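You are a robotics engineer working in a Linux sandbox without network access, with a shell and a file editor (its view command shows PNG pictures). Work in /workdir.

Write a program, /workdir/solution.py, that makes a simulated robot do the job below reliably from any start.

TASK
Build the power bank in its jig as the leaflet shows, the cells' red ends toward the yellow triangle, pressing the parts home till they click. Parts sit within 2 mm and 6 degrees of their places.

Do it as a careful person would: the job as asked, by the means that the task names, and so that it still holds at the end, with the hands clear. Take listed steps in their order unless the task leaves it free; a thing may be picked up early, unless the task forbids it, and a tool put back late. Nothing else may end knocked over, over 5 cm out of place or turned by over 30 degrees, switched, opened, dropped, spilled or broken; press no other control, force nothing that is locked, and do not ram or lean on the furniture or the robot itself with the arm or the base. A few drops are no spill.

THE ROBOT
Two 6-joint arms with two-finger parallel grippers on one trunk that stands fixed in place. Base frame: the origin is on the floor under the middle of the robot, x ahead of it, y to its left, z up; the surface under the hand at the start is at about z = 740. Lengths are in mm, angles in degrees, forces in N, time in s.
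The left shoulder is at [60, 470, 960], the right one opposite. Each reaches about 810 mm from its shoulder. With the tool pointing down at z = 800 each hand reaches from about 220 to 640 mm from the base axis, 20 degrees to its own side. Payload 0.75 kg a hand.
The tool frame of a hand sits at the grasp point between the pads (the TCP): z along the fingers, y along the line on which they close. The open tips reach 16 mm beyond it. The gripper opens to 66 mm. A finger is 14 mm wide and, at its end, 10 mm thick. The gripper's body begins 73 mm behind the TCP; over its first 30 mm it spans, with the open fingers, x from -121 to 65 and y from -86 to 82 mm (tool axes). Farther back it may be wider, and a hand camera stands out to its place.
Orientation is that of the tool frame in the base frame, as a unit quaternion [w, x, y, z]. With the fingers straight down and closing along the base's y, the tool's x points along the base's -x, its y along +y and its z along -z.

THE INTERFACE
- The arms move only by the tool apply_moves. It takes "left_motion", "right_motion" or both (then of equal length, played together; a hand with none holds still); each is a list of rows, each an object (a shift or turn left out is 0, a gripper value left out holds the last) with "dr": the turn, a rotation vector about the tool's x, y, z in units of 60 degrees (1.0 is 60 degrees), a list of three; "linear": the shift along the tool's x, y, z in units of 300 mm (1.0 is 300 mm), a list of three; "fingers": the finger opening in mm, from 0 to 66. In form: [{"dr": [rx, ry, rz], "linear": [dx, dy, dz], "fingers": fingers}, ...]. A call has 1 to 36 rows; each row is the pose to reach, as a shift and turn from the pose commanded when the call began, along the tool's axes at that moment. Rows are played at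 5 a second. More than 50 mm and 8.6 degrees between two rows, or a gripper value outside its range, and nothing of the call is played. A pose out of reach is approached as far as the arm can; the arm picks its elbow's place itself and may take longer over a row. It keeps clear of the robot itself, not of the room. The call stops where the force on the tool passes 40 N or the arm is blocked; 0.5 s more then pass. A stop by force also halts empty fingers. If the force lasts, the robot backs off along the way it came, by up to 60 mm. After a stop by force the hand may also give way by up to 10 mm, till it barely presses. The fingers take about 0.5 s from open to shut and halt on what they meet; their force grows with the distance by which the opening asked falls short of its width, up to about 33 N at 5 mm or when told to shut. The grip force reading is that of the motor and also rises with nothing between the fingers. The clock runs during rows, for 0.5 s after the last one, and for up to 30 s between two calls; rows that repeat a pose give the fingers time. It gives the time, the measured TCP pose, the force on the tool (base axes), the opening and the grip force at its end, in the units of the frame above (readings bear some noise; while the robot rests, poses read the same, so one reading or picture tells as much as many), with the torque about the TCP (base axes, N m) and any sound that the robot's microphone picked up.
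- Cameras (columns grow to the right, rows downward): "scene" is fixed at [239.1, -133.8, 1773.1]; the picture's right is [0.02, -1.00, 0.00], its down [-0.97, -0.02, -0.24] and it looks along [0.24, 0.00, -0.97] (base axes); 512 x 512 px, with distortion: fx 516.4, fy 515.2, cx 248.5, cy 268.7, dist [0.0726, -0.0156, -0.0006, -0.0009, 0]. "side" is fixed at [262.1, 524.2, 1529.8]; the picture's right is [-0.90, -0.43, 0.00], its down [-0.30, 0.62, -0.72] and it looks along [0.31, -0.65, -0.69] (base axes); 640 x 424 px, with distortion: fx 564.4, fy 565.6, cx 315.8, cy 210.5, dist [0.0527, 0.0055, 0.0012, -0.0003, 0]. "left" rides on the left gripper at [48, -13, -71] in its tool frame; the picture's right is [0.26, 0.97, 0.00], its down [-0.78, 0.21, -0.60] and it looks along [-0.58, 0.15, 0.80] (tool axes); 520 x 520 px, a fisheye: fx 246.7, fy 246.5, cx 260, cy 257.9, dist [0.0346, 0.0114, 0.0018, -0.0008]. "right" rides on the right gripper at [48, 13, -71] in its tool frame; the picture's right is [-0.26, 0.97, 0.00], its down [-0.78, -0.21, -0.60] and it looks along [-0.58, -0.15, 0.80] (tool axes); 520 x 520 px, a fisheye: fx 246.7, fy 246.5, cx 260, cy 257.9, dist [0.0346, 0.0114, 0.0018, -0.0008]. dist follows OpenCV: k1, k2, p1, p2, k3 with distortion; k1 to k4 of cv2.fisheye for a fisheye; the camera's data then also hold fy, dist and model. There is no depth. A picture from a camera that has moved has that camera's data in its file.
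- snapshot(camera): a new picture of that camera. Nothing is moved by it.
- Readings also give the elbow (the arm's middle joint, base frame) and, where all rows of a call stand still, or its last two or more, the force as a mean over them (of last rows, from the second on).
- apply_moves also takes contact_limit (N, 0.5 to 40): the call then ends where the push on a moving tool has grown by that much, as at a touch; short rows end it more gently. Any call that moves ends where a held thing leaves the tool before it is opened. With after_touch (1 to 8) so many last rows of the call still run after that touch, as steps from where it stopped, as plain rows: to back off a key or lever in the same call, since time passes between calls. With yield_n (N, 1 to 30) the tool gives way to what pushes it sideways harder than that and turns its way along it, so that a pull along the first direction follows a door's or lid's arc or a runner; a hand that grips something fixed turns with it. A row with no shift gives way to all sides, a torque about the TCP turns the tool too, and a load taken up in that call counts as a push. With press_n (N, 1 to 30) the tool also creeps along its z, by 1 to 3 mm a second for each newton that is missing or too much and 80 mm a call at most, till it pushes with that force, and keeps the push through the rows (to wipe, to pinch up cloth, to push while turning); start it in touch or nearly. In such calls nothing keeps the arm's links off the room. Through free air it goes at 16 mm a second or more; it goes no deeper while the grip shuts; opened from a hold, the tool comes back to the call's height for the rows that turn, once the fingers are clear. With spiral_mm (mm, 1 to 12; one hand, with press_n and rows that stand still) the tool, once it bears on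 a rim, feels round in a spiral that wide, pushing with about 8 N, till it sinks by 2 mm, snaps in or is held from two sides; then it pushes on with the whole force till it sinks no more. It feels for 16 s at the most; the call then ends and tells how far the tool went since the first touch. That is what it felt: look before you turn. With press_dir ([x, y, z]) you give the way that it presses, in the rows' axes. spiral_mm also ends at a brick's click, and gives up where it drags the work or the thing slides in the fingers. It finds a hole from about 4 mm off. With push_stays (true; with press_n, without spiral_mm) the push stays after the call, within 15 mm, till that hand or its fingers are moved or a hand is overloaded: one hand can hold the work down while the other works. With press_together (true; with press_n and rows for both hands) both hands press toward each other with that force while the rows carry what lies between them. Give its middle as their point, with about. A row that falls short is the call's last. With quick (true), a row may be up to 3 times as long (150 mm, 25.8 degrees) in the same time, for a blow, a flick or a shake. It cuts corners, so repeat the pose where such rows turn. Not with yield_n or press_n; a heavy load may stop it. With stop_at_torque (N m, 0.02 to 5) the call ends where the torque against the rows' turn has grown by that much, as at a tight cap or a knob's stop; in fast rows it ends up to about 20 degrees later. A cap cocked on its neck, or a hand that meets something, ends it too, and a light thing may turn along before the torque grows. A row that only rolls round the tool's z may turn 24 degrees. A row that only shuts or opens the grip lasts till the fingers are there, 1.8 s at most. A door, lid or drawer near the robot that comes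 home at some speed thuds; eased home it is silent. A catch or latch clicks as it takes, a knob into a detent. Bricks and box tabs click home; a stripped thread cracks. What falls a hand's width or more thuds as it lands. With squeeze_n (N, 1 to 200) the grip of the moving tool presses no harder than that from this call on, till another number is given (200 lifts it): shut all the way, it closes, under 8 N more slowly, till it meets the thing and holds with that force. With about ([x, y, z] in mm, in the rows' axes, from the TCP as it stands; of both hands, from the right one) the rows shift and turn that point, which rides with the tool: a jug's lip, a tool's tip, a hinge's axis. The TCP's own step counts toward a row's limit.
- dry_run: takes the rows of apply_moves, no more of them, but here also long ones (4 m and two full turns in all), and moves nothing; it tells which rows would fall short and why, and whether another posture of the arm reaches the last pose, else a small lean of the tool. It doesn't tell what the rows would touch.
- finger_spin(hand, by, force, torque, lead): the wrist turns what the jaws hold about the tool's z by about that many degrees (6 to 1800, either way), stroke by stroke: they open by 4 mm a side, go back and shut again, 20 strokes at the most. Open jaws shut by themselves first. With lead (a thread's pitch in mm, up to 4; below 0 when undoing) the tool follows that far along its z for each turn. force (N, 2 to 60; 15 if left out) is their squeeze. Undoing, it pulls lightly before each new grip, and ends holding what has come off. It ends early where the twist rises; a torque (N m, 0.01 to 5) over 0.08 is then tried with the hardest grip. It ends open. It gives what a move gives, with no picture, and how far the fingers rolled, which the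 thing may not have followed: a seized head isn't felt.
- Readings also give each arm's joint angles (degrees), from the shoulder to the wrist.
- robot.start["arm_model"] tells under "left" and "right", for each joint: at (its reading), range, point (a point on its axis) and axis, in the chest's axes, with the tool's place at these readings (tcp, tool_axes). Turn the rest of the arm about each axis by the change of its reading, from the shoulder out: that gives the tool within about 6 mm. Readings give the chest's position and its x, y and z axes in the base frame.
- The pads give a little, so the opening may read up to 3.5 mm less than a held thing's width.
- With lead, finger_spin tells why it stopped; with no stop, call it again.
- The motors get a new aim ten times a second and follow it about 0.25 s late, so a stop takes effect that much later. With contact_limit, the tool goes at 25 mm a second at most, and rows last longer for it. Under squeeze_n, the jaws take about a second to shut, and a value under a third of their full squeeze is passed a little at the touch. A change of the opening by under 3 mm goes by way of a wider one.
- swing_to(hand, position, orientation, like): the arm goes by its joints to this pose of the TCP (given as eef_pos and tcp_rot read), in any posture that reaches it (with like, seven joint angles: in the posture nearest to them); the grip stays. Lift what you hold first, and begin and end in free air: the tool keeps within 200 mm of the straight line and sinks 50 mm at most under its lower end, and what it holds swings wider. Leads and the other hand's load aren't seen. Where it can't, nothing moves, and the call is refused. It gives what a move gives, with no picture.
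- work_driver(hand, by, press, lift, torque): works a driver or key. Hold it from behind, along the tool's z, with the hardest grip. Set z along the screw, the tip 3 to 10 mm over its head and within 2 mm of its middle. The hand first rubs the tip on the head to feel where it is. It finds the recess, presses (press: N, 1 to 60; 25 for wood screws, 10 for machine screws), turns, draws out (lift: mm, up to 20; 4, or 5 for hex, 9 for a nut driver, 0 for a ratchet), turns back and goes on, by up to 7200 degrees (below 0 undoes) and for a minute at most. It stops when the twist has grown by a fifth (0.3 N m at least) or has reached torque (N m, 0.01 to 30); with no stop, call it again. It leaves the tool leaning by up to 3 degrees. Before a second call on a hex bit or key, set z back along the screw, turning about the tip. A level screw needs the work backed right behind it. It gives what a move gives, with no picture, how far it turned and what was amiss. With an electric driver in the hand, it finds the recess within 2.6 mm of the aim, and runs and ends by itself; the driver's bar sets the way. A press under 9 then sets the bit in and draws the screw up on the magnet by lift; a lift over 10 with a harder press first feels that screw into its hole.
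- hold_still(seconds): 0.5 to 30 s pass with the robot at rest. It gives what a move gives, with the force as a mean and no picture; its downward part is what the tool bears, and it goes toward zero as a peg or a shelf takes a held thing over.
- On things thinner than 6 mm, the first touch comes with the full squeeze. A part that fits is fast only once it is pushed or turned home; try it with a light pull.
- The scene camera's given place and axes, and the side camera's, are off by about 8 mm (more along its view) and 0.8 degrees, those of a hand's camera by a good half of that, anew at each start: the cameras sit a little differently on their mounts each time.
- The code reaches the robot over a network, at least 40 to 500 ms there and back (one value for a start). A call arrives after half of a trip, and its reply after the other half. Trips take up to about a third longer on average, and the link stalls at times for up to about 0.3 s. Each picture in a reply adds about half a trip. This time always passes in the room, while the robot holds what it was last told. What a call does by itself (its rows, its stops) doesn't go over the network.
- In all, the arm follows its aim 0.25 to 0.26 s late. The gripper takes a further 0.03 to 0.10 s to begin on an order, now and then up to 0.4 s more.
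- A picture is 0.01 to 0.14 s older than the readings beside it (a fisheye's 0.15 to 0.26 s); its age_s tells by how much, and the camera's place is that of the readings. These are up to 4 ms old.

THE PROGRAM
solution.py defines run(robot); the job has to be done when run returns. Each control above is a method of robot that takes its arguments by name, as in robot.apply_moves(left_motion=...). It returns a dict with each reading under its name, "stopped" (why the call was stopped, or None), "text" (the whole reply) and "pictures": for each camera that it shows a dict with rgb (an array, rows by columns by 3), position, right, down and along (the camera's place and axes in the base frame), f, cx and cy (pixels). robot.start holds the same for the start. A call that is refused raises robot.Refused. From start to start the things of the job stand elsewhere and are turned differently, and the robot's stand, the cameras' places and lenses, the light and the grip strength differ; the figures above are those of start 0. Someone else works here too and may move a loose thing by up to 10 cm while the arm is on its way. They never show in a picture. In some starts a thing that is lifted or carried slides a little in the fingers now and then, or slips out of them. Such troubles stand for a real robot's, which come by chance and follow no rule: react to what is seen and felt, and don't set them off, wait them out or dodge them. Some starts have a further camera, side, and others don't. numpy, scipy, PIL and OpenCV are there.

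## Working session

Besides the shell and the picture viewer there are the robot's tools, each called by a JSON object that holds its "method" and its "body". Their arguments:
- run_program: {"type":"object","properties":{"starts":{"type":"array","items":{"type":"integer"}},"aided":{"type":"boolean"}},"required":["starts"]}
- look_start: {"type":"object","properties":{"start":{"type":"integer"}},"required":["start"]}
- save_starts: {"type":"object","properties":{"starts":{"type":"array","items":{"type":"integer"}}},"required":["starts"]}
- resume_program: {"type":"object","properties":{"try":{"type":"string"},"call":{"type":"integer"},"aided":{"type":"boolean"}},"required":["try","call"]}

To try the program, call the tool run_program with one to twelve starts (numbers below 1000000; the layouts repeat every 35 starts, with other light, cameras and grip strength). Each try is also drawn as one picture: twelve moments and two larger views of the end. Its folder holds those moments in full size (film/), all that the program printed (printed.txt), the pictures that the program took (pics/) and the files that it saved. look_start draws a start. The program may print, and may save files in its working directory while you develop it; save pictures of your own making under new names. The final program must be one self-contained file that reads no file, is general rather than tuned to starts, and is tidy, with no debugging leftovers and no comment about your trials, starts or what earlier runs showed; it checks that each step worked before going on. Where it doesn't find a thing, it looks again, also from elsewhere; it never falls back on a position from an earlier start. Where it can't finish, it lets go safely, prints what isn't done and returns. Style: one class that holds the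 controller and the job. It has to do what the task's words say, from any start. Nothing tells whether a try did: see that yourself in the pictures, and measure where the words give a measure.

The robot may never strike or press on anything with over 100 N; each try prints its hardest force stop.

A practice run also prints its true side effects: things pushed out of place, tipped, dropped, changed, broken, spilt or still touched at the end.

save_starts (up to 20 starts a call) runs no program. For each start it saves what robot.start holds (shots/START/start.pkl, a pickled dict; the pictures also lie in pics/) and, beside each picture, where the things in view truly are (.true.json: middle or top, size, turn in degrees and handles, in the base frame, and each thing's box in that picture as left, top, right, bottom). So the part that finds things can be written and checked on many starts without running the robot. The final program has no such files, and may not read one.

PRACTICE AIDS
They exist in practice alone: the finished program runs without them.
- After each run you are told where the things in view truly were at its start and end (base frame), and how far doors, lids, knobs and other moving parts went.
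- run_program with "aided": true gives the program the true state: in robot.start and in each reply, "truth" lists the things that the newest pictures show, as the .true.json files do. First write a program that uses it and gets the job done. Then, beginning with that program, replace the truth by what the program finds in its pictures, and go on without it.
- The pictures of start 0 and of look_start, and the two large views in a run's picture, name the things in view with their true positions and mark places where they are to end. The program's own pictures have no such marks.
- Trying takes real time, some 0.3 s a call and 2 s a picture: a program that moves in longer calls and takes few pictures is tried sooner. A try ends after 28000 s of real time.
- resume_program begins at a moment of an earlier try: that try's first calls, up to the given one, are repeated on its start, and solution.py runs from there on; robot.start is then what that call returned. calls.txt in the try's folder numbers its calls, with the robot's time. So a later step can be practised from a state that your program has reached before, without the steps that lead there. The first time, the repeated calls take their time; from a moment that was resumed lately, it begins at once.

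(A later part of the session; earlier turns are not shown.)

```bash
cd /workdir && cat src/h_control.py src/e_arms.py
```

```text
# ------------------------------------------------------------ controller and job

CALIBRATION_SPREAD = np.r_[1.5, 2, 2, 2.5, 2.5, 2.5, 1, 1, 1, 4, 4, 4, 0.6, 0.6, 0.6]
CRUISE = 835.0
MIDDLE = np.array([400.0, -100.0])
DETOUR_COST = 4.0
SURE_MATCH, GOOD_MATCH, POOR_MATCH = 0.65, 0.52, 0.35
LEAST_MERIT = 8.0
NOTHING = Record(merit=-np.inf, score=0.0, pose=None)

# Where each arm takes the pictures that calibrate it: offsets from the jig or the parts board, and a yaw.
LEFT_STOPS = ((0, -20, 170, 0), (-60, 0, 90, -90), (0, 20, 80, -170), (-80, -60, 130, 70), (40, 0, 80, 0), (-50, 0, 70, -30))
RIGHT_STOPS = ((-40, -40, 190, 0), (-100, -100, 100, 90), (80, -120, 100, 170), (-100, 60, 130, -70), (60, -60, 90, 0),
               (-120, -120, 80, 30))


def cheapest_route(taking, leaving):
    """The cost and the steps of the cheapest way from place 0 to place 1.

    The arguments hold a cost for each place and each way to hold. A step tells whether
    the part is left or taken, at which place, and in which way.
    """
    rest = np.where(np.arange(len(taking)) == 1, 0, np.inf)
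    for _ in range(4):
        onward = (leaving + rest[:, None]).min(0) + DETOUR_COST
        rest = (taking + onward).min(1)
        rest[1] = 0
    steps, place = [], 0
    while place != 1 and np.isfinite(rest[place]):
        way = (taking[place] + onward).argmin()
        goal = (leaving[:, way] + rest).argmin()
        steps, place = steps + [(0, place, way), (1, goal, way)], goal
    return rest[0], steps


def new_step():
    """The record of what happens while one part is built in."""
    return Record(clicked=False, tried=[], presses=0, refusals=0, mishaps=0)


class Mishap(Exception):
    """A step did not go as planned."""


class PowerBankBuilder:
    """Drives the two arms and does the job."""

    def __init__(self, robot):
        self.robot = robot
        self.left, self.right = self.arms = [self.new_arm("left", 1, 0), self.new_arm("right", -1, 15)]
        self.jig = Record(name="jig", model=JIG, pose=None, slots=slice(30, 33))
        self.tray = Record(name="parts board", model=TRAY, pose=None, slots=slice(33, 36))
        self.state = np.zeros(36)
        self.covariance = np.diag(np.r_[CALIBRATION_SPREAD, CALIBRATION_SPREAD, 20, 20, 3, 20, 20, 3] ** 2)
        self.parts = [Record(name=name, kind=KINDS[name], model=KINDS[name].model, seat=shift(*place), pose=None,
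                             last_seen=None, done=False, doubtful=False, in_hand=None, grip=None)
                      for name, *place in STEPS]
        self.obstacles, self.first_tones = [], {}
        self.calibrated, self.step, self.clicks, self.given_up = False, new_step(), 0, 0
        self.note(robot.start)

    def new_arm(self, name, side, first_slot):
        start = self.robot.start
        shoulder = np.round(np.add(start["arm_model"][name]["point"][1], start["chest position"]))
        return Record(name=name, side=side, shoulder=shoulder, slots=slice(first_slot, first_slot + 15),
                      command=read_pose(start, name), joints=None, gap=66.0, force=None, held=None, parked=False,
                      lead=np.zeros(6), bias=np.zeros(6))

    # ------------------------------------------------------------------ motion

    def note(self, reply):
        """Takes over the readings of a reply. A part clicks home with a snap and comes out again with a pop."""
        heard = str(reply.get("heard"))
        self.clicks += heard.count("snap") - heard.count("pop")
        self.step.clicked |= "snap" in heard
        for arm in self.arms:
            if arm.name + "_eef_pos" in reply:
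                arm.joints = joint_angles(arm.shoulder, read_pose(reply, arm.name))
                arm.gap, arm.force = reply[arm.name + "_finger_gap"], np.array(reply[arm.name + "_force"])
        return reply

    @property
    def clicked(self):
        return self.step.clicked

    @property
    def loose(self):
        """How many of the parts that were built in have popped out again."""
        return sum(part.done for part in self.parts if part.kind.press) - self.clicks - self.given_up

    def hand(self, arm, joints=None, state=None):
        """Where the tool truly is."""
        joints = arm.joints if joints is None else joints
        calibration = (self.state if state is None else state)[arm.slots]
        return tool_pose(arm.shoulder, joints + joint_errors(calibration, joints))

    def holder(self, part):
        return next((arm for arm in self.arms if arm.held is part), None)

    def solve(self, arm, pose):
        """The motor angles that truly bring the tool to a pose."""
        links = joint_angles(arm.shoulder, pose)
        calibration = self.state[arm.slots]
        return links - joint_errors(calibration, links - joint_errors(calibration, links))

    def reaches(self, arm, pose):
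        return within_reach(self.solve(arm, pose))

    def aim(self, arm, joints):
        """The command under which the motors come to rest at these angles."""
        return joints + droop(joints) + FRICTION * arm.lead + arm.bias

    def synchronise(self, arm):
        """Gives the arm an absolute command, from which the relative ones are reckoned."""
        arm.lead, arm.bias = np.zeros(6), np.zeros(6)
        arm.command = tool_pose(arm.shoulder, self.aim(arm, arm.joints))
        try:
            self.note(self.robot.swing_to(hand=arm.name, position=arm.command[:3, 3].tolist(),
                                          orientation=quaternion(arm.command)))
        except self.robot.Refused:
            pass

    def play(self, arm, aims, gap=None, **options):
        """Commands the motors through a list of joint angles."""
        path = [arm.command]
        for aim in aims:
            last = path[-1]
            step = untwist(inverse(last) @ tool_pose(arm.shoulder, aim))
            count = int(max(np.linalg.norm(step[:3]) / 46, np.linalg.norm(step[3:]) / DEG / 8)) + 1
            path += [last @ twist(step * (index + 1) / count) for index in range(count)]
        for begin in range(1, len(path), 20):
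            poses = path[begin:begin + 20]
            steps = [untwist(inverse(arm.command) @ pose) for pose in poses]
            rows = [dict(linear=(step[:3] / 300).tolist(), dr=(step[3:] / DEG / 60).tolist()) for step in steps]
            if gap is not None:
                rows = [dict(row, fingers=float(gap)) for row in rows]
            reply = self.note(self.robot.apply_moves(**{arm.name + "_motion": rows}, **options))
            arm.command = poses[-1]
            if reply["stopped"]:
                arm.command = read_pose(reply, arm.name)
                raise Mishap(f"the {arm.name} arm was stopped: {reply['stopped']}")

    def glide(self, arm, path, gap=None, free=True, holds=2, start=None):
        """Follows joint angles, leading each motor by its friction; coming down in free air, it learns what is missing."""
        aims, last = [], arm.joints if start is None else start
        falling = np.diff([self.hand(arm, joints)[2, 3] for joints in ([last] + path)[-2:]]) < 0
        for joints in path:
            arm.lead = np.clip(arm.lead + (joints - last) / 0.005, -1, 1)
            aims.append(self.aim(arm, joints))
            last = joints
        self.play(arm, aims + aims[-1:] * holds, gap)
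        if free and falling:
            arm.bias = arm.bias + 0.45 * np.clip(last - arm.joints, -3, 3)
            if np.abs(arm.bias).max() > 1.8:
                self.synchronise(arm)

    def line(self, arm, start, goal, stride):
        """Joint angles along which the tool goes straight, while its roll joint turns evenly."""
        first, last = self.hand(arm, start), self.hand(arm, goal)
        lean = np.arccos(np.clip(first[:3, 2] @ last[:3, 2], -1, 1)) / DEG
        swing = np.abs(goal - start)[[0, 3, 5]].sum() + lean
        count = int(np.ceil(max(np.linalg.norm((last - first)[:3, 3]) / stride, swing / 6.5, 1)))
        path = []
        for share in np.arange(1, count + 1) / count:
            pose = self.hand(arm, start + share * (goal - start))
            pose[:3, 3] = (first + share * (last - first))[:3, 3]
            joints = self.solve(arm, pose)
            path.append(joints if joints[2] > min(start[2], goal[2]) - 3 else start + share * (goal - start))
        return path

    def move(self, arm, *poses, stride=35.0, gap=None, free=True):
        path, start = [], arm.joints
        for pose in poses:
            path += self.line(arm, start, self.solve(arm, pose), stride)
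            start = path[-1]
        self.glide(arm, path, gap, free)

    def swing_in(self, arm, pose, point, rise=5.0, free=True):
        """Comes down on a pose slowly, rocking about a point of the tool so that no joint sticks."""
        pivot = shift(*apply(pose, point)) @ turn(z=self.solve(arm, pose)[0])
        start = self.solve(arm, shift(z=rise) @ pivot @ turn(x=1.1, y=-1.1) @ inverse(pivot) @ pose)
        path = self.line(arm, arm.joints, start, 3.0) + self.line(arm, start, self.solve(arm, pose), rise / 7.5)
        self.glide(arm, path, free=free, holds=3)

    def miss(self, arm, pose, point):
        """How far a point of the tool is from where a pose has it."""
        return apply(self.hand(arm), point) - apply(pose, point)

    def settle(self, arm, pose, point, tolerance, tries=6):
        """Swings in until a point of the tool is in its place; tells how far off it is left."""
        for _ in range(tries):
            if self.clicked or np.linalg.norm(self.miss(arm, pose, point) * (1, 1, 0.6)) < tolerance:
                break
            self.swing_in(arm, pose, point)
            tolerance *= 1.15
        return self.miss(arm, pose, point)

    def above(self, arm, pose):
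        """A pose at cruising height over another, drawn in toward the shoulder as far as needed."""
        inward = unit((arm.shoulder - pose[:3, 3]) * (1, 1, 0))
        for step in range(0, 120, 10):
            raised = shift(*(step * inward + UP * max(CRUISE - pose[2, 3], 0))) @ pose
            if self.reaches(arm, raised):
                break
        return raised

    def way_out(self, arm, pose):
        """The poses that lead up from a pose, and back from the leaflets to where the hand can turn."""
        raised = self.above(arm, pose)
        limit = min([thing.model.low[0] - 100 for thing in self.obstacles if thing.model.high[2] > CRUISE], default=np.inf)
        drawn = shift(min(limit - raised[0, 3], 0)) @ raised
        return [raised, drawn] if raised[0, 3] > limit + 5 and self.reaches(arm, drawn) else [raised]

    def travel(self, arm, pose, gap=None):
        """Goes up, across and down to a pose."""
        here = self.hand(arm)
        if np.hypot(*(pose - here)[:2, 3]) < 15 and np.linalg.norm(untwist(inverse(here) @ pose)[3:]) < 10 * DEG:
            self.move(arm, pose, stride=12, gap=gap)
        else:
            self.move(arm, *self.way_out(arm, here), *self.way_out(arm, pose)[::-1], pose, stride=30, gap=gap)

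    def park(self, arm):
        if not arm.parked:
            self.travel(arm, shift(300, arm.side * 600, 900) @ DOWN)
            arm.parked = True

    def take_turn(self, arm):
        """Gets the other arm out of the way."""
        self.park(self.right if arm is self.left else self.left)
        arm.parked = False

    def set_gap(self, arm, gap, **options):
        self.play(arm, [joint_angles(arm.shoulder, arm.command)] * 3, gap, **options)

    def wrist_turns(self, arm, joints, point, offsets):
        """The turns of the wrist joints that give a point of the tool offsets in x, y and yaw.

        The wrist follows small orders to which the larger joints stick.
        """
        tools = [self.hand(arm, joints + step) for step in np.eye(7, 6)[3:] * 0.01]
        places = np.array([[*apply(tool, point)[:2], untwist(tool @ inverse(tools[3]))[5] / DEG] for tool in tools])
        return np.array(offsets) @ np.linalg.inv((places[:3] - places[3]) / 0.01) @ np.eye(6)[3:]

    def wiggle(self, arm, pose, point, length, phase):
        """Feels for an opening: a point of the tool circles ever wider about its place in a pose, and sinks by 3 mm."""
        radii = np.r_[np.linspace(0, 3, 26), 2, 1, 0]
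        beats = np.arange(len(radii))
        circles = np.c_[np.cos(0.85 * beats + phase), np.sin(0.85 * beats + phase),
                        np.sin(0.53 * beats + phase) / length / DEG]
        miss = np.r_[self.miss(arm, pose, point)[:2], untwist(self.hand(arm) @ inverse(pose))[5] / DEG]
        path = np.array([self.solve(arm, shift(z=-depth) @ pose) for depth in np.linspace(0, 3, len(radii))])
        start = np.r_[self.solve(arm, shift(z=0.1) @ pose)[:3], arm.joints[3:]]
        path += self.wrist_turns(arm, path[0], point, radii[:, None] * circles - miss)
        self.glide(arm, list(path), free=False, start=start)

    def push(self, arm, pose, point, force):
        """Bears down with a point of the tool, which the wrist keeps over the place that a pose gives it."""
        turns = self.wrist_turns(arm, arm.joints, point, [*np.clip(-self.miss(arm, pose, point)[:2], -2.5, 2.5), 0])
        heights = np.array([apply(self.hand(arm, arm.joints + step), point)[2] for step in np.eye(7, 6) * 0.01])
        wind = (heights[6] - heights[:6]) * force / (0.01 * DEG) / STIFFNESS
        arm.lead = np.clip(np.r_[wind[:3], turns[3:]] / 0.1, -1, 1)
        start, goal = joint_angles(arm.shoulder, arm.command), self.aim(arm, arm.joints + turns) + wind
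        self.play(arm, [start + (goal - start) * share for share in (0.3, 0.6, 0.8, 1, 1, 1)])

    def bear_down(self, arm, pose, point, most):
        """Pushes harder and harder, till a part clicks home or the tool has sunk far below a pose."""
        for force in np.linspace(0, most, 7)[1:]:
            if not self.clicked and self.miss(arm, pose, point)[2] > -8:
                self.push(arm, pose, point, force)

# ----------------------------------------------------------------------- arms
# Joint angles are in degrees: waist, shoulder, elbow, swivel, pitch and roll.

LINK, CRANK, HAND, TIP = 300.0, 60.0, 200.0, 16.0
REACH = 591.0
JOINT_LOW = np.array([-120, -95, 10, -150, 12, -168])
JOINT_HIGH = np.array([120, 69, 165, 150, 121, 168])
STIFFNESS = np.array([100, 265, 227, 37, 37, 20]) * 1000 * DEG
FRICTION = np.array([0.09, 0.9, 0.3, 0.07, 0.14, 0.12])
DOWN = np.diag([-1.0, 1.0, -1.0, 1.0])


def tool_pose(shoulder, joints):
    waist, lift, elbow, swivel, pitch, roll = joints
    return (shift(*shoulder) @ turn(z=waist) @ turn(y=lift) @ shift(CRANK, 0, LINK) @ turn(y=elbow)
            @ shift(z=LINK) @ turn(z=swivel) @ turn(y=pitch) @ turn(z=roll) @ shift(z=HAND))


def joint_angles(shoulder, poses):
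    """The joint angles for a tool pose, or for an array of them."""
    x, y, z = np.moveaxis(poses[..., :3, 3] - HAND * poses[..., :3, 2] - shoulder, -1, 0)
    upper, crank = np.hypot(LINK, CRANK), np.arctan2(CRANK, LINK)
    bend = np.arccos(np.clip((x * x + y * y + z * z - upper ** 2 - LINK ** 2) / (2 * upper * LINK), -1, 1))
    lift = np.arctan2(np.hypot(x, y), z) - np.arctan2(LINK * np.sin(bend), upper + LINK * np.cos(bend))
    waist = np.arctan2(y, x)
    cosine, sine = np.cos(waist)[..., None], np.sin(waist)[..., None]
    out, aside = cosine * poses[..., 0, :] + sine * poses[..., 1, :], cosine * poses[..., 1, :] - sine * poses[..., 0, :]
    cosine, sine = np.cos(lift + bend)[..., None], np.sin(lift + bend)[..., None]
    across, along = cosine * out - sine * poses[..., 2, :], sine * out + cosine * poses[..., 2, :]
    return np.stack([waist, lift - crank, bend + crank, np.arctan2(aside[..., 2], across[..., 2]),
                     np.arccos(np.clip(along[..., 2], -1, 1)), np.arctan2(along[..., 1], -along[..., 0])], -1) / DEG


def within_reach(joints):
    least_elbow = 2 * np.arccos(REACH / (np.hypot(LINK, CRANK) + LINK)) + np.arctan2(CRANK, LINK)
    return (joints[..., 2] * DEG > least_elbow) & ((joints > JOINT_LOW) & (joints < JOINT_HIGH)).all(-1)


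def droop(joints):
    """How far the motors must aim beyond the joints to bear the arm's weight."""
    upper, fore = np.sin(np.cumsum(joints[1:3]) * DEG)
    return np.array([0, -0.5 - 0.72 * upper - 0.54 * fore, -0.4 * fore, 0, 0, 0])


def joint_errors(calibration, joints):
    """How far the links stand off their motors: a constant, and a sag under their own weight."""
    upper, fore, hand = np.moveaxis(np.sin(np.cumsum(joints[..., [1, 2, 4]], -1) * DEG), -1, 0)
    errors = np.zeros_like(joints) + calibration[:6]
    errors[..., [1, 2, 4]] += calibration[6:9] * np.stack([(upper + fore) / 2 - 0.7, fore - 0.8, hand], -1)
    return errors


def camera_mount(side, calibration):
    """The pose of a hand's camera in the tool frame; side is 1 on the left and -1 on the right."""
    axes = np.array([[0.2558 * side, 0.9667, 0], [-0.776, 0.2049 * side, -0.5965], [-0.5765, 0.1532 * side, 0.8026]])
    place = np.array([48, -13 * side, -71]) + calibration[9:12]
    return camera_pose(dict(right=axes[0], down=axes[1], along=axes[2], position=place)) @ turn(*calibration[12:15])


def read_pose(reply, name):
    w, *axis = unit(np.array(reply[name + "_tcp_rot"], float))
    return twist([*reply[name + "_eef_pos"], *(unit(np.array(axis)) * 2 * np.arctan2(np.linalg.norm(axis), w))])


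def quaternion(pose):
    rotation = untwist(pose)[3:]
    angle = np.linalg.norm(rotation)
    return [float(value) for value in (np.cos(angle / 2), *(unit(rotation) * np.sin(angle / 2)))]


def finger_bodies(tool, gap):
    """The two wedges, followed by the two bulks."""
    return [body(FINGERS[side][piece], tool @ shift(y=side * gap / 2)) for piece in (0, 1) for side in (1, -1)]
```

```bash
cd /workdir && cat src/i_sight.py
```

```text
    # ------------------------------------------------------------------- sight

    def scenery(self, *without):
        """The bodies of all things whose place is known."""
        things = [thing for thing in [self.jig, self.tray] + self.parts
                  if thing.pose is not None and not any(thing is other for other in without)]
        fixed = [body(CRADLES, self.tray.pose), body(DESK, np.eye(4))]
        return [body(thing.model, thing.pose) for thing in things] + self.obstacles + fixed

    def aim_view(self, view):
        """Gives a hand camera's picture the pose that the calibration has for it."""
        arm = view.arm
        tool = self.hand(arm, view.joints)
        view.pose = tool @ camera_mount(arm.side, self.state[arm.slots])
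        view.fingers = finger_bodies(tool, view.gap)
        if arm.held:
            arm.held.pose = tool @ arm.held.in_hand

    def snapshot(self, arm):
        view = view_of(self.note(self.robot.snapshot(camera=arm.name))["pictures"][arm.name])
        rows, columns = np.indices(view.usable.shape)
        view.usable[(np.hypot(columns - view.centre[0], rows - view.centre[1]) > 285) | (rows > 450)] = 0
        view.arm, view.joints, view.gap = arm, arm.joints, arm.gap
        self.aim_view(view)
        return view

    def landmark_pose(self, landmark, state):
        x, y, yaw = state[landmark.slots]
        return shift(x, y, TABLE) @ turn(z=yaw)

    def learn(self, view, found, predict, floor):
        """Kalman update by a fit; predict gives the fitted thing in the camera's frame for a state."""
        handle = inverse(view.pose) @ found.handle @ twist(found.step)
        seen = inverse(view.pose) @ found.motion @ view.pose @ predict(self.state)
        damping = np.linalg.inv(np.eye(6) + found.information * floor ** 2)
        information, pull = damping @ found.information, damping @ found.pull
        prior, state = np.linalg.inv(self.covariance), self.state.copy()

        def offset(values):
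            return untwist(inverse(handle) @ predict(values) @ inverse(seen) @ handle)

        for _ in range(2):
            now = offset(state)
            slopes = np.array([offset(state + step) - now for step in np.eye(len(state)) * 0.01]).T / 0.01
            covariance = np.linalg.inv(prior + slopes.T @ information @ slopes)
            state = state + covariance @ (slopes.T @ (pull - information @ now) - prior @ (state - self.state))
        self.state, self.covariance = state, (covariance + covariance.T) / 2
        self.place_landmarks()

    def place_landmarks(self):
        """Puts the jig and the parts board where the calibration has them; the parts go along."""
        for landmark in (self.jig, self.tray):
            pose = self.landmark_pose(landmark, self.state)
            for part in self.parts:
                if part.pose is not None and part.done == (landmark is self.jig):
                    part.pose = pose @ inverse(landmark.pose) @ part.pose
            landmark.pose = pose

    def calibrate_mount(self, arm, views):
        """Finds where the camera sits from the fingers, which stay sharp in the mean of several pictures."""
        def mount(state):
            return camera_mount(arm.side, state[arm.slots])

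        view = Record(**vars(views[0]))
        view.tones, view.pose, view.fingers = np.mean([v.tones for v in views], 0), mount(self.state), []
        fingers = finger_bodies(np.eye(4), np.mean([v.gap for v in views]))
        trials = [fit([view], fingers[:2], fingers[2:] + [body(BACKDROP, np.eye(4))], shift(z=TIP),
                      spread(5, 5, 5, 0.5, 0.5, 0.5), 12, (8, 5, 3, 2), np.r_[depth * view.pose[:3, 2], 0, 0, 0])
                  for depth in (0, -5, 5, -10, 10)]
        found = max(trials, key=lambda trial: trial.score)
        if found.score > 0.8:
            self.learn(view, found, lambda state: inverse(mount(state)), spread(0.12, 0.12, 0.2, 0.4, 0.4, 0.3))
        return found.score > 0.8

    def register(self, arm, view, landmark, guess=np.eye(4)):
        """Fits the jig or the parts board in a picture and refines the calibration by it."""
        group = [body(landmark.model, guess @ landmark.pose)]
        others = [body(thing.model, guess @ thing.pose) for thing in self.scenery(landmark)]
        edges = outline(view, group, others)
        if edges.weight.sum() < 50:
            return False
        handle = shift(*np.average(edges.points, 0, np.linalg.norm(edges.points - view.pose[:3, 3], axis=1) ** -2))
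        found = fit([view], group, others, handle, spread(3, 3, 3, 1, 1, 1), 0, (6, 4, 3, 2), rigid=True)
        if found.score < 0.6:
            return False

        def predict(state):
            camera = self.hand(arm, view.joints, state) @ camera_mount(arm.side, state[arm.slots])
            return inverse(camera) @ self.landmark_pose(landmark, state)

        found.motion = found.motion @ guess
        self.learn(view, found, predict, spread(0.4, 0.4, 0.5, 0.2, 0.2, 0.15))
        self.aim_view(view)
        return True

    def look(self, arm):
        """A picture of a hand's camera, calibrated by the jig and the parts board in it."""
        self.place_landmarks()
        view = self.snapshot(arm)
        for landmark in (self.jig, self.tray):
            self.register(arm, view, landmark)
        return view

    def viewpoint(self, arm, point, yaw, offset=(0, 0, 0)):
        """A tool pose that has a point at an offset, turned by yaw and leaning no more than the reach asks."""
        outward = turn(z=np.arctan2(*(point - arm.shoulder)[1::-1]) / DEG)
        for lean in range(0, 45, 5):
            pose = shift(*point) @ outward @ turn(y=-lean) @ inverse(outward) @ turn(z=yaw) @ DOWN
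            pose = pose @ inverse(shift(*offset))
            if np.isfinite(self.strain(arm, pose)):
                return pose
        return None

    def overview(self, camera="scene"):
        """A picture of a fixed camera with both arms out of the way; what has changed since its first is marked."""
        if camera not in self.robot.start["pictures"]:
            raise Mishap(f"there is no {camera} camera")
        for arm in self.arms:
            self.park(arm)
        view = view_of(self.robot.snapshot(camera=camera)["pictures"][camera])
        change = cv2.GaussianBlur(view.tones - self.first_tones.setdefault(camera, view.tones), None, 1.5)
        view.novelty = np.clip(np.linalg.norm(change, axis=-1) / 6, 1, 3)
        if self.calibrated:
            self.align(view)
        return view

    def find_fixtures(self, view):
        """Finds the jig and the parts board, up to the error in the camera's place, which both share."""
        stocked = [body(KINDS[name].model, stand_of(name)) for name in STANDS]
        for landmark, extras in ((self.tray, stocked), (self.jig, [])):
            score, pose = spot_fixture(view, [body(landmark.model, np.eye(4))] + extras)
            if score < 0.55:
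                raise Mishap(f"the {landmark.name} is not to be seen")
            others = [body(thing.model, pose @ thing.pose) for thing in extras] + [body(DESK, np.eye(4))]
            pose = fit([view], [body(landmark.model, pose)], others, pose, spread(5, 5, 0.1, 0.1, 0.1, 3), 0,
                       (4, 3, 2), rigid=True).motion @ pose
            self.state[landmark.slots] = *pose[:2, 3], heading(pose)
            landmark.pose = self.landmark_pose(landmark, self.state)
        x, y = (self.jig.pose - self.tray.pose)[:2, 3] * DEG
        shared = np.array([[1, 0, -y], [0, 1, x], [0, 0, 1], [1, 0, 0], [0, 1, 0], [0, 0, 1]]) * (15, 15, 1.5)
        self.covariance[30:, 30:] = shared @ shared.T + np.diag([2, 2, 0.7] * 2) ** 2
        for part in self.parts:
            if part.name in STANDS:
                part.pose = self.tray.pose @ stand_of(part.name)

    def calibrate(self, arm, views, landmarks):
        """Calibrates an arm by its pictures; tells in how many of them the first landmark was found."""
        for first in (1, 0):
            self.calibrate_mount(arm, views[first::2])
        found = 0
        for view in views:
            for landmark in landmarks:
                self.aim_view(view)
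                guess = rough_fit(view, self.scenery()) if found < 4 else np.eye(4)
                found += self.register(arm, view, landmark, guess) and landmark is landmarks[0]
        return found

    def survey(self, arm, landmarks, stops):
        """Calibrates an arm from several stops, each an offset from the first landmark and a yaw."""
        self.take_turn(arm)
        for turned in (0, 25):
            views = []
            for *offset, yaw in stops:
                pose = self.viewpoint(arm, landmarks[0].pose[:3, 3] + offset, yaw - np.sign(yaw + 1) * turned)
                if pose is not None:
                    self.travel(arm, pose, (66, 24)[len(views) % 2])
                    views.append(self.snapshot(arm))
            if len(views) > 1 and self.calibrate(arm, views, landmarks) > 2:
                return
        raise Mishap(f"the {arm.name} camera does not find the {landmarks[0].name}")

    def align(self, view):
        """Corrects the pose of a fixed camera by the jig and the parts board."""
        group = [body(landmark.model, landmark.pose) for landmark in (self.jig, self.tray)]
        found = fit([view], group, self.scenery(self.jig, self.tray), view.pose, spread(8, 8, 12, 1, 1, 1.5), 40,
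                    (4, 3, 2), rigid=True)
        view.pose = inverse(found.motion) @ view.pose
        return found.score

    def map_obstacles(self, view):
        self.obstacles = []
        grid = level_grid(shift(self.tray.pose[0, 3] + 130, self.tray.pose[1, 3], TABLE + 2), 580, 1100, 2)
        self.obstacles = obstacles_in(plan_view(view, self.scenery(), grid))

    def prepare(self):
        """Finds the jig and the parts board, calibrates both arms and maps what stands around."""
        for arm in self.arms:
            self.synchronise(arm)
        view = self.overview()
        try:
            self.find_fixtures(view)
        except Mishap:
            view = self.overview("side")
            self.find_fixtures(view)
        self.map_obstacles(view)
        self.survey(self.left, (self.jig, self.tray), LEFT_STOPS)
        self.survey(self.right, (self.tray, self.jig), RIGHT_STOPS)
        self.calibrated = True
        self.map_obstacles(self.overview())

    # ----------------------------------------------------------- finding parts

    def lookouts(self, place):
        """Two arms with tool poses from which to see a place from different sides, best across its x axis."""
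        point, options = place[:3, 3], []
        relief = [np.maximum(heights, TABLE + 24) for heights in relief_of(self.scenery())]
        for arm, yaw in product(self.arms, range(0, 360, 30)):
            pose = self.viewpoint(arm, point, yaw, (-15, 0, 45))
            if pose is not None:
                rise = max(finger_overlap(relief, pose, 66)[2] + 12, hand_overlap(relief, pose) + 5, 0)
                pose = shift(z=rise) @ pose
                sight = unit((pose @ camera_mount(arm.side, self.state[arm.slots]))[:3, 3] - point)
                cost = 0.15 * self.strain(arm, pose) + rise / 20 + 0.3 * arm.parked + abs(self.solve(arm, pose)[5] - arm.joints[5]) / 1000
                options.append(Record(arm=arm, pose=pose, sight=sight, cost=cost))
        options = [option for option in options if np.isfinite(option.cost)]

        def cost_of(pair):
            first, second = pair
            between = first.sight - second.sight
            return (1.1 * first.cost + second.cost + 2 * (first.arm is not second.arm)
                    - 3 * abs(between @ place[:3, 0]) - 3 * np.linalg.norm(between))

        return min(product(options, options), key=cost_of, default=())

    def locate(self, part, views, place):
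        """The best fit of a part near a place, whichever way it lies there; its last pose is favoured."""
        model, others = part.model, self.scenery(part)
        relief, size = relief_of(others), np.linalg.norm(model.high - model.low)
        level, grain = height_at(relief[0], place[:3, 3]), max(0.8, size / 70)
        grid = level_grid(shift(*place[:2, 3], min(level, TABLE + 45)), size + 75, size + 75, grain)
        plan = plan_view(views[0], others, grid)
        guesses = [(3, pose) for pose in (part.last_seen, self.seat_of(part))
                   if pose is not None and np.hypot(*(pose - place)[:2, 3]) < 25]
        for pose in placings(plan, part.kind, int(25 / grain)):
            sight = pose[:3, 3] - plan.origin
            rise = min(height_at(relief[0], pose[:3, 3]), TABLE + 45) - grid[0, 0, 2]
            pose = shift(*(sight * rise / sight[2])) @ pose
            tilted, bonus = leaning(model, pose, relief), -4 * (pose[2, 2] < -0.5)
            guesses += [(bonus, pose)] + [(bonus, tilted)] * int(np.abs(apply(tilted - pose, model.corners)).max() > 2)

        def fitted(bonus, pose, sigma):
            found = fit(views, [body(model, pose)], others, shift(*pose[:3, 3]), sigma, 4, (7, 4, 3, 2))
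            merit = (found.score - 0.3) * found.count + bonus if found.count else -np.inf
            return Record(merit=merit, bonus=bonus, score=found.score, pose=found.motion @ pose)

        sigma = spread(3, 3, 1.5, 3, 3, 5)
        best = max((fitted(bonus, pose, keeping_level(pose, sigma)) for bonus, pose in guesses), key=lambda found: found.merit)
        tilted = fitted(best.bonus, best.pose, sigma * 2)
        best = tilted if tilted.score > best.score + 0.1 and tilted.merit > best.merit else best
        best.pose = red_end_first(views, best.pose) if model is CELL else self.likelier(part, best.pose)
        return best

    def likelier(self, part, pose):
        """Of the two poses in which a part looks alike, the one that it has reached with the lesser change.

        A part not seen before stands upright, or has toppled off the edge of the parts board.
        """
        def change(option):
            foot = (0, 0, part.model.low[2])
            if part.last_seen is None:
                return (np.abs(apply(inverse(self.tray.pose) @ option, foot)) - TRAY.high)[:2].max() - 50 * option[2, 2]
            turned = np.linalg.norm((option @ part.kind.twins - part.last_seen)[:, :3, :3], axis=(1, 2)).min()
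            return turned + 0.02 * np.linalg.norm(apply(option, foot) - apply(part.last_seen, foot))

        return pose if part.kind.alike is None else min(pose, pose @ part.kind.alike, key=change)

    def grounded(self, part, pose, error=0.0):
        """A pose of a part; if it lies level, it is put exactly on what it nearly stands on, which is higher by error."""
        level = pose[2, 3] + 3 - cast(self.scenery(part), pose[:3, 3] + 3 * UP, -UP[None])[0][0]
        rested = standing(part.model, pose, max(level, TABLE) + error)
        return rested if lies_level(pose) and abs(rested[2, 3] - pose[2, 3]) < 2.5 + abs(error) else pose

    def misfit(self, part, pose, view):
        """How badly a part in a pose explains the colours in a picture, against how badly its absence does."""
        others = self.scenery(part)
        plan = plan_view(view, others, level_grid(shift(*pose[:3, 3]), 200, 200, 1.5))
        colours, owners = rendered([body(part.model, pose)] + others, plan.origin, plan.grid)
        covered = (owners == 0) & plan.visible
        errors = [np.linalg.norm((plan.seen - cv2.GaussianBlur(expected, None, 1)) @ OPPONENT.T, axis=-1)[covered].sum()
                  for expected in (np.where(covered[..., None], colours, plan.expected), plan.expected)]
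        return (errors[0] + 1e-6) / (errors[1] + 1e-6)

    def inspect(self, part, place):
        """Looks at a place from two sides and fits a part there."""
        views = []
        for lookout in self.lookouts(place):
            self.take_turn(lookout.arm)
            self.travel(lookout.arm, lookout.pose, 66)
            views.append(self.look(lookout.arm))
        for view in views:
            self.aim_view(view)
        found = self.locate(part, views, place) if views else NOTHING
        if found.merit > 0 and min(self.misfit(part, found.pose, view) for view in views) > 1.25:
            found.merit = min(found.merit / 4, LEAST_MERIT - 1)
        return found

    def places_for(self, part, view):
        """The places in a picture where a part may lie."""
        grid = level_grid(shift(self.tray.pose[0, 3] + 110, self.tray.pose[1, 3] + 50, TABLE + 11), 600, 760, 1.5)
        return [spot.pose for spot in candidates(plan_view(view, self.scenery(part), grid), part.kind, 3)]

    def searched_places(self, part, view):
        """Where to look for a part: where it was, then where the scene camera and the hands see something like it."""
        if part.last_seen is not None:
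            yield part.last_seen
        if view is not None:
            yield from self.places_for(part, view)
        yield from self.places_for(part, self.overview())
        for arm, landmark in ((self.right, self.tray), (self.left, self.jig)):
            for ahead in (-60, 100):
                pose = self.viewpoint(arm, landmark.pose[:3, 3] + (ahead, 0, 200), 0)
                if pose is not None:
                    self.take_turn(arm)
                    self.travel(arm, pose, 66)
                    yield from self.places_for(part, self.look(arm))[:2]

    def find(self, part, view=None):
        """Inspects one place after the other till a part is found."""
        part.pose, best, tried = None, NOTHING, []
        for place in self.searched_places(part, view):
            if all(np.hypot(*(place - other)[:2, 3]) > 12 for other in tried):
                tried.append(place)
                best = max(best, self.inspect(part, place), key=lambda found: found.merit)
            if best.score > GOOD_MATCH - 0.04 * max(len(tried) - 2, 0) and best.merit > LEAST_MERIT:
                break
        if best.score < POOR_MATCH:
            raise Mishap(f"the {part.name} is not to be found")
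        part.pose = part.last_seen = self.grounded(part, best.pose)
        part.doubtful |= part.pose[2, 2] < 0.7

    def take_stock(self):
        """Looks over the table and finds the loose parts that have not been seen yet or have moved, large ones first."""
        view = self.overview()
        for part in sorted(self.parts, key=lambda part: -np.prod(part.model.high - part.model.low)):
            if not part.done and (part.pose is None or part.last_seen is None or self.misfit(part, part.pose, view) >= 1):
                self.lose(part)
                self.find(part, view)

    def lose(self, part):
        """Forgets where a part is, except as the first place to look."""
        if part.pose is not None:
            part.pose, part.last_seen = None, part.pose
```

```bash
cd /workdir && cat src/j_plan.py lib/trace.py sol_trace.py build.sh ed.py lg; cat lib/rp.py
```

```text
    # ---------------------------------------------------------------- planning

    def relief_around(self, part):
        """Height maps of what is around a part: with room above delicate parts, and with the ground as high as it lies."""
        bodies = self.scenery(part) + [body(other.model, shift(z=2.3) @ other.pose) for other in self.parts
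                                       if other.done and other.kind.delicate and other is not part]
        relief, points = relief_of(bodies), apply(part.pose, skin(part.model.corners, 4))
        if points[:, 2].min() < TABLE + 12 and overlap(relief[:1], points)[0] < -1.5:
            relief = relief_of(bodies + [body(MAT, shift(*part.pose[:2, 3], points[:, 2].min()))])
        return relief

    def strain(self, arm, tools):
        """What tool poses cost for their lean; endless where the arm cannot work."""
        shape_, tools = tools.shape[:-2], tools.reshape(-1, 4, 4)
        lean = np.arccos(np.clip(-tools[:, 2, 2], -1, 1)) / DEG
        chosen = np.flatnonzero((lean < 52) & ((tools[:, 2] @ HAND_ENDS.T).min(1) > TABLE + 4))
        farther = tools[chosen]
        farther[:, :2, 3] += 7 * unit(farther[:, :2, 3] - arm.shoulder[:2])
        joints = self.solve(arm, farther)
        usable = within_reach(joints) & self.reaches(arm, shift(z=40) @ tools[chosen])
        costs = np.full(len(tools), np.inf)
        costs[chosen[usable]] = ((lean[chosen] / 12) ** 2 + np.maximum(np.abs(joints[:, 5]) - 140, 0) / 10)[usable]
        return costs.reshape(shape_)

    def doubt(self, arm, tool):
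        """What a tool pose costs for being like those that have been tried in this step already."""
        gaps = [np.abs(pose - tool)[:3] / (0.5, 0.5, 0.5, 12) for other, pose in self.step.tried if other is arm]
        return sum(4 / (1 + (gap ** 2).sum()) for gap in gaps)

    def hold(self, arm, grip, poses, strains, relief, rest=None):
        """The cheapest way to have a part in a grip: which of its twin poses, the opening and the height.

        In its seat, where it will lie at rest above its pose, the part may be let go from higher up.
        """
        seating = rest is not None
        best = Record(cost=np.inf)
        for index in np.argsort(strains):
            if strains[index] >= best.cost:
                break
            tool = poses[index] @ grip.pose
            bulk, shut = hand_overlap(relief, tool), finger_overlap(relief, tool, grip.width)
            burden = strains[index] + self.doubt(arm, tool)
            for play, cost in ((10, 0), (6, 0.3), (2.5, 0.8)) if seating else ((16, 0), (9, 0.7), (4, 2.5)):
                gap = min(grip.width + play, 66)
                depths = np.maximum(finger_overlap(relief, tool, gap), shut)
                if seating:
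                    rise = max(depths[0] + 0.3, bulk, 0)
                    cost += burden + 0.4 * rise + 1.5 * max(rise - rest - 3.5, 0) if rise < 15 else np.inf
                else:
                    rise = 0
                    cost += burden + np.clip(depths + 0.3, 0, 1) @ (12, 3, 1) if bulk < 0 else np.inf
                    cost += np.inf if depths[0] > 1.5 else 0
                if cost < best.cost:
                    best = Record(cost=cost, arm=arm, grip=grip, pose=poses[index], gap=gap, rise=rise, seating=seating)
        return best

    def free_spots(self, part, relief, stances):
        """Poses in which a part can be set down on level ground between the arms."""
        heights, model = relief[2][::4, ::4], part.model
        x, y = CORNER[:, None, None] + 4 * GRAIN * np.indices(heights.shape)
        room = sum(cv2.distanceTransform((np.abs(heights - level) < 0.3).astype(np.uint8), cv2.DIST_L2, 5)
                   for level in (TABLE, TABLE + 5)) * 4 * GRAIN
        room = np.minimum(room, x - self.tray.pose[0, 3] + TRAY.high[0])
        beyond = np.max([np.hypot(x - arm.shoulder[0], y - arm.shoulder[1]) for arm in self.arms], 0) - 575
        cost = np.where(room > 7, (np.maximum(beyond, 0) / 40) ** 2 + np.maximum(25 - room, 0) / 6, np.inf)
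        foot, spots = skin(model.corners, 2.5), []
        for index in range(14):
            cell = np.unravel_index(cost.argmin(), cost.shape)
            cost[np.hypot(x - x[cell], y - y[cell]) < (16 if index < 8 else 70)] = np.inf
            for stance, yaw in product(stances, range(0, 360, 30)):
                pose = standing(model, shift(x[cell], y[cell]) @ turn(z=yaw) @ stance, heights[cell])
                points = apply(pose, foot)
                if height_at(relief[2], points).max() - 0.3 < heights[cell] < height_at(relief[0], points).min() + 0.3:
                    spots.append(pose)
        return spots

    def route(self, part, spots, relief):
        """The cost and the first two holds of the cheapest way to a part's seat, by way of any of some spots.

        The costs of taking the part at each place, and of leaving it there, begin as bounds
        and are worked out only where the cheapest route leads.
        """
        sort, holder = part.kind, self.holder(part)
        grips_ = sort.grips + [part.grip] * bool(holder)
        ways, places = list(product(self.arms, grips_)), [part.pose, self.seat_of(part)] + spots
        tilts = (0, 9, -9) if len(sort.stances) > 2 else (0,)
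        twins, upright = np.vstack([sort.twins @ turn(y=tilt) for tilt in tilts]), len(sort.twins)
        tools = twins @ np.array([grip.pose for grip in grips_])[:, None]
        strains = np.array([np.vstack([self.strain(arm, place @ tools) for arm in self.arms]) for place in places])
        strains[1] *= 2
        strains[..., upright:] += 6
        strains[:2, :, upright:] = np.inf
        shares = np.array([grip.cost / 2 for _, grip in ways])
        costs = np.array([strains[..., :upright].min(2), strains.min(2)]) + shares
        costs[0, 1] = costs[1, 0] = np.inf
        holds = {}
        if holder:
            way = (1 + (holder is self.right)) * len(grips_) - 1
            costs[0, 0], holds[0, 0, way] = np.where(np.arange(len(ways)) == way, 0, np.inf), None
        for _ in range(1500):
            total, steps = cheapest_route(*costs)
            fresh = [step for step in steps if step not in holds]
            if not fresh:
                return Record(cost=total, holds=[holds[step] for step in steps[:2]],
                              least=costs[0, 0].min() + costs[1, 1].min() + DETOUR_COST)
            for leaving, place, way in fresh:
                count = len(twins) if leaving else upright
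                hold = self.hold(*ways[way], places[place] @ twins, strains[place, way, :count], relief,
                                 sort.rest if place == 1 else None)
                hold.place = places[place]
                holds[leaving, place, way], costs[leaving, place, way] = hold, hold.cost + shares[way]
        return Record(cost=np.inf, holds=[], least=np.inf)

    def plan(self, part):
        """The holds at both ends of a part's next move: to its seat, or to a spot from which it is seated better."""
        relief = self.relief_around(part)
        best = self.route(part, [], relief)
        if not best.cost < best.least + DETOUR_COST:
            stances = part.kind.stances if part.pose[2, 2] < 0.7 and len(part.kind.stances) > 2 else part.kind.stances[:1]
            best = min(best, self.route(part, self.free_spots(part, relief, stances), relief), key=lambda route: route.cost)
        return best.holds

    def turning_hold(self, part):
        """A hold askew across a part that cannot be taken as it lies; closing the fingers turns it."""
        model, relief, best = part.model, self.relief_around(part), Record(cost=np.inf)
        length = int(np.argmax(model.high - model.low))
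        along = shift(*part.pose[:3, 3]) @ turn(z=np.arctan2(part.pose[1, length], part.pose[0, length]) / DEG)
        extent = np.ptp(apply(inverse(along) @ part.pose, model.corners), axis=0)
        for skew, place in product((25, -25, 40, -40, 55, -55), (0, 0.25, -0.25)):
            width = extent[1] / np.cos(skew * DEG) + 14 * np.tan(abs(skew) * DEG)
            if width > 61:
                continue
            for grip in grips(width, skew, (place * extent[0], 0, 0), min(extent[2] / 3.6, 5), corner=1):
                grip.pose = inverse(part.pose) @ along @ grip.pose
                for arm in self.arms:
                    hold = self.hold(arm, grip, part.pose[None], self.strain(arm, part.pose @ grip.pose[None]), relief)
                    hold.cost += abs(skew) / 20 + 8 * abs(place)
                    best = min(best, hold, key=lambda option: option.cost)
        if np.isinf(best.cost):
            raise Mishap(f"the {part.name} lies where the hands cannot take it")
        return best

    def easiest_hold(self, part, pose, relief):
        """The cheapest way to take a part in a pose."""
        poses, best = pose @ part.kind.twins, Record(cost=np.inf)
        for arm, grip in product(self.arms, part.kind.grips):
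            if grip.cost < best.cost:
                hold = self.hold(arm, grip, poses, self.strain(arm, poses @ grip.pose), relief)
                hold.cost += grip.cost
                best = min(best, hold, key=lambda option: option.cost)
        return best

    def choose_among_equals(self, part):
        """Lets a step use that one of the loose parts of its kind which is easiest to take."""
        equals = [other for other in self.parts if other.kind is part.kind and not other.done and other.pose is not None]
        if len(equals) > 1:
            other = min(equals, key=lambda one: self.easiest_hold(one, one.pose, self.relief_around(one)).cost)
            part.pose, other.pose, part.last_seen, other.last_seen = other.pose, part.pose, other.last_seen, part.last_seen

    def fingertip(self, ways, pose, relief):
        """Of some ways to touch a part in a pose with shut fingers, the best one and the arm for it."""
        tools = pose @ [way.pose for way in ways]
        clutter = np.array([np.clip(finger_overlap(relief, tool, 0) + 0.3, 0, 1) @ (60, 12, 2)
                            + 1000 * (hand_overlap(relief, tool) > 0) + way.cost for tool, way in zip(tools, ways)])
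        costs = np.array([self.strain(arm, tools) + clutter + 2 * arm.parked + [self.doubt(arm, tool) for tool in tools]
                          + np.abs(self.solve(arm, tools)[:, 5] - arm.joints[5]) / 200 for arm in self.arms])
        side, index = np.unravel_index(costs.argmin(), costs.shape)
        return Record(cost=costs.min(), arm=self.arms[side], pose=tools[index], touch=ways[index].touch)

# traced builder for development runs: everything goes to log.txt
from lib.dev import *
import lib.dev as D, traceback, resource
from plantest import desc
LOG=open('log.txt','w',buffering=1)
_fit=D.fit
def spy_fit(views,group,others,handle,sigma,*a,**k):
    f=_fit(views,group,others,handle,sigma,*a,**k);f.views,f.group,f.others=views,group,others;D.LAST=f;return f
D.fit=spy_fit
class Quiet(Spy):
    clock=0;cap=3200
    def __getattr__(s,k):
        f=getattr(s.r,k)
        def g(**kw):
            if s.clock>s.cap:raise TimeoutError('cap')
            r=f(**kw);s.n+=1;s.last=r;s.clock=r.get('clock',s.clock)
            if r.get('truth') is not None:s.truth=r['truth']
            if r.get('stopped') or r.get('heard'):print('      [%d] %s %s'%(s.n,r.get('stopped') or '',r.get('heard') or ''),file=LOG)
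            return r
        return g
def pose_txt(p):return 'None' if p is None else '(%.1f %.1f %.1f h%.1f up%.2f)'%(*p[:3,3],heading(p),p[2,2])
class Traced(PowerBankBuilder):
    shots=0;keep=True
    def log(s,*a):print('%4d %5.0f'%(s.robot.n,s.robot.clock),*a,file=LOG)
    def picture(s,views,part,pose,tag):
        Traced.shots+=1
        try:
            ims=[draw(v,[body(part.model,pose)],s.scenery(part),n=300) for v in views[-2:]]
            cv2.imwrite('f%03d_%s.jpg'%(Traced.shots,tag),np.hstack(ims))
        except Exception as e:s.log('draw',e)
        return '#%d'%Traced.shots
    def true(s,part):
        T=[t for t in (true_things(s.robot) or []) if t['name']==TRUE_NAME.get(part.name,part.name)] if s.robot.truth else []
        p=part.pose if part.pose is not None else part.last_seen
        if not T:return ''
        t=min(T,key=lambda t:np.linalg.norm(t['centre']-p[:3,3])) if p is not None else T[0]
        return 'TRUE(%g %g %g h%g t%g)'%(*t['centre'],(t['yaw']+270)%360-180,t['tilt'])
    def snapshot(s,arm):
        v=super().snapshot(arm)
        if s.keep:p=s.robot.last['pictures'][arm.name];s.save('snap%04d'%s.robot.n,dict(arm=arm.name,pic=dict(p,rgb=cv2.imencode('.png',p['rgb'])[1])))
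        return v
    def save(s,tag,extra=None):
        ix=lambda p:None if p is None else [i for i,q in enumerate(s.parts) if q is p][0]
        pickle.dump(dict(clicks=(s.clicks,s.given_up),extra=extra,n=s.robot.n,shots=Traced.shots,state=s.state,cov=s.covariance,jig=s.jig.pose,tray=s.tray.pose,obstacles=s.obstacles,first=s.first_tones if tag.startswith("step") else {},step=dict(vars(s.step),tried=[(a.name,p) for a,p in s.step.tried]),
          arms=[dict(vars(a),held=ix(a.held)) for a in s.arms],parts=[{k:v for k,v in vars(p).items() if k not in('kind','model')} for p in s.parts]),open('ck_%s.pkl'%tag,'wb'))
    def load(s,path):
        d=pickle.load(open(path,'rb'));s.robot.n=d['n'];Traced.shots=d['shots'];s.state,s.covariance=d['state'],d['cov'];s.jig.pose,s.tray.pose=d['jig'],d['tray']
        s.obstacles,s.calibrated,s.first_tones=d['obstacles'],True,d.get('first',{});vars(s.step).update(d.get('step',{}));s.step.tried=[(getattr(s,a),p) for a,p in s.step.tried]
        for o in s.obstacles:o.model.points=np.vstack(o.model.solids)
        s.parts=[Record(**{'doubtful':False,**p},kind=KINDS[p['name']],model=KINDS[p['name']].model) for p in d['parts']]
        s.clicks,s.given_up=d.get('clicks',(sum(p.done for p in s.parts if p.kind.press),0))
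        for a,v in zip(s.arms,d['arms']):vars(a).update(v);a.held=None if v['held'] is None else s.parts[v['held']]
        return d['extra']
    def overview(s,camera='scene'):
        v=super().overview(camera);s.log('overview',camera)
        if s.keep:s.save('over%04d'%s.robot.n,s.robot.last['pictures'][camera])
        return v
    def calibrate(s,arm,*a):r=super().calibrate(arm,*a);s.log('calibrate',arm.name,r,s.state[arm.slots]);return r
    def map_obstacles(s,v):super().map_obstacles(v);s.log('obstacles',pose_txt(s.jig.pose),pose_txt(s.tray.pose),*['%s-%s'%(o.model.low[:2].round(),o.model.high[:2].round()) for o in s.obstacles])
    def locate(s,part,views,place):
        t=time.process_time();r=super().locate(part,views,place);keep=part.pose;part.pose=r.pose
        s.log('  locate',part.name,'at',place[:2,3].round(),'%.2f m%.0f'%(r.score,r.merit),pose_txt(r.pose),s.true(part),s.picture(views,part,r.pose,'loc') if r.pose is not None else '','%.1fs'%(time.process_time()-t));part.pose=keep;return r
    def refit(s,part,views,*a,**k):
        r=super().refit(part,views,*a,**k);f=D.LAST
        s.log('  refit',part.name,'%.2f %d'%(r,f.count),six(twist(f.step)),pose_txt(part.pose),s.true(part),s.picture(views,part,f.motion@f.group[0].pose,'fit'));return r
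    def refit_held(s,arm,view):
        part=arm.held;before=part.in_hand;r=super().refit_held(arm,view);f=D.LAST;c=shift(*part.grip.touch)
        s.log('  held','%.2f %d'%(f.score,f.count),'gap %.1f'%arm.gap,six(inverse(c)@part.in_hand@inverse(before)@c),'SLID'*int(r),pose_txt(part.pose),s.true(part),s.picture([view],part,part.pose,'held'));return r
    def refit_assembly(s,view,point):
        a=s.seat_of(s.parts[0]),s.parts[0].pose;super().refit_assembly(view,point);f=D.LAST
        s.log('  asm','%.2f %d'%(f.score,f.count),'jig',six(inverse(a[0])@s.seat_of(s.parts[0])),'shell in jig',six(inverse(s.seat_of(s.parts[0]))@s.parts[0].pose)[[0,1,5]] if s.parts[0].done else '')
    def settle(s,arm,pose,point,*a,**k):
        n=s.robot.n;r=super().settle(arm,pose,point,*a,**k);s.log('  settle',s.robot.n-n,s.miss(arm,pose,point));return r
    def plan(s,part):
        t=time.process_time();r=super().plan(part);s.log(' plan',part.name,desc(r),'%.1fs'%(time.process_time()-t));return r
    def push(s,arm,pose,point,force):super().push(arm,pose,point,force);s.log('  push',arm.name,force,s.miss(arm,pose,point),arm.force)
    def wiggle(s,arm,pose,point,*a):
        m=s.miss(arm,pose,point);super().wiggle(arm,pose,point,*a);s.log('  wiggle',m,'->',s.miss(arm,pose,point),arm.force)
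    def ground_error(s,arm,tool):n=s.robot.n;r=super().ground_error(arm,tool);s.log('  ground %.2f calls %d'%(r,s.robot.n-n));return r
    def mend(s):
        k=s.loose
        if k>0:s.log('MEND',k)
        super().mend()
        if k>0:s.log('MENDED given_up',s.given_up)
    def lift_a_little(s,part):s.log(' lift',part.name);super().lift_a_little(part)
    def press(s,part):r=super().press(part);s.log(' pressed',part.name,'%.1f'%r,'clicked'*int(s.clicked),s.true(part));return r
    def turn_over(s,part):super().turn_over(part);s.log(' turn_over')
    def release(s,arm,gap):
        if arm.held:s.log('  release',pose_txt(s.hand(arm)@arm.held.in_hand),'seat',pose_txt(s.seat_of(arm.held)),'gap %.1f'%arm.gap,arm.force)
        super().release(arm,gap)
    def roll_free(s,part):r=super().roll_free(part);s.log(' roll_free',r);return r
    def turning_hold(s,part):r=super().turning_hold(part);s.log(' turning',r.cost,r.grip.width);return r
    def put_aside(s,arm):s.log(' put_aside');super().put_aside(arm)
    def recover(s):
        e=sys.exc_info()[1];s.log('RECOVER',e);super().recover()
    def build_in(s,part):
        if part.done:return
        i=[q is part for q in s.parts].index(True);s.save('step%02d'%i);s.log('STEP',i,part.name,'cpu %.0f mem %d'%(time.process_time(),resource.getrusage(0).ru_maxrss/1024))
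        super().build_in(part);s.log('DONE',part.name,s.true(part),'clicks',s.clicks)
def go(robot,cls=Traced,resume=None):
    robot=Quiet(robot);b=cls(robot)
    if resume:
        b.load(resume);b.note(robot.start)
        b.prepare=lambda:[b.synchronise(a) for a in b.arms]
        if 'step' in resume:
            ts=b.take_stock
            def once():b.take_stock=ts
            b.take_stock=once
    try:b.run()
    except Exception:traceback.print_exc(file=LOG);print('CRASH',traceback.format_exc()[-400:])
    b.log('END cpu %.0f'%time.process_time())
import sys,os; sys.path.insert(0,'/workdir')
from lib.trace import *
S=int(os.getcwd().split('start')[-1])
FLIP,POP={6},{7}
class Inj(Traced):
    def build_in(s,part):
        if S in FLIP and part.name in('indicator','window') and part.pose is not None:
            part.pose=part.last_seen=part.pose@turn(z=180);s.log('INJECT flip')
        super().build_in(part)
        if S in POP and part.name=='button':
            part.done=True;keep=s.step;s.step=new_step();k=part.kind;old=k.force,k.press;k.force,k.press=30,(0,-2,7.5)
            s.log('INJECT pop')
            bd=s.bear_down
            def until_pop(arm,pose,point,most):
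                for f in np.linspace(0,most,9)[1:]:
                    if s.loose<=0:s.push(arm,pose,point,f)
            s.bear_down=until_pop
            s.press(part);del s.bear_down;k.force,k.press=old;s.step=keep
def run(robot): go(robot,Inj)
#!/bin/bash
cd /workdir; cat src/*.py > solution.py
def sub(f,a,b):
    f=f if '/' in f else [g for g in __import__('glob').glob('/workdir/src/*.py') if g.split('/')[-1].startswith(f)][0]
    s=open(f).read();assert s.count(a)==1,(f,a,s.count(a));open(f,'w').write(s.replace(a,b))
#!/bin/bash
# lg run start from to : compact log
f=$(ls -d /workdir/runs/$1_start$2)/log.txt
awk -v a=${3:-0} -v b=${4:-99999} '{n=$1; gsub(/[\[\]]/,"",n); if (n+0>=a && n+0<=b) print}' $f | grep -v ' asm ' | sed -E 's/ up1.00//g; s/ +/ /g; s/\[ /[/g; s/ \]/]/g; s/; the commanded pose is now the measured one//; s/ t0\)/)/' | cut -c1-190
# replay of traced runs
from lib.exp import *
import lib.trace as TR
os.remove('log.txt')
def ck(run,s,n,cls=None):
    d='/workdir/runs/%s_start%d/'%(run,s);r=Fake(s)
    class B(cls or PowerBankBuilder):load=TR.Traced.load
    b=B(r);e=b.load(d+'ck_snap%04d.pkl'%n)
    r.pic=dict(e['pic'],rgb=cv2.imdecode(e['pic']['rgb'],1));arm=b.left if e['arm']=='left' else b.right
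    return b,arm,b.snapshot(arm)
def snaps(run,s):return [int(f[-8:-4]) for f in sorted(glob.glob('/workdir/runs/%s_start%d/ck_snap*'%(run,s)))]
```

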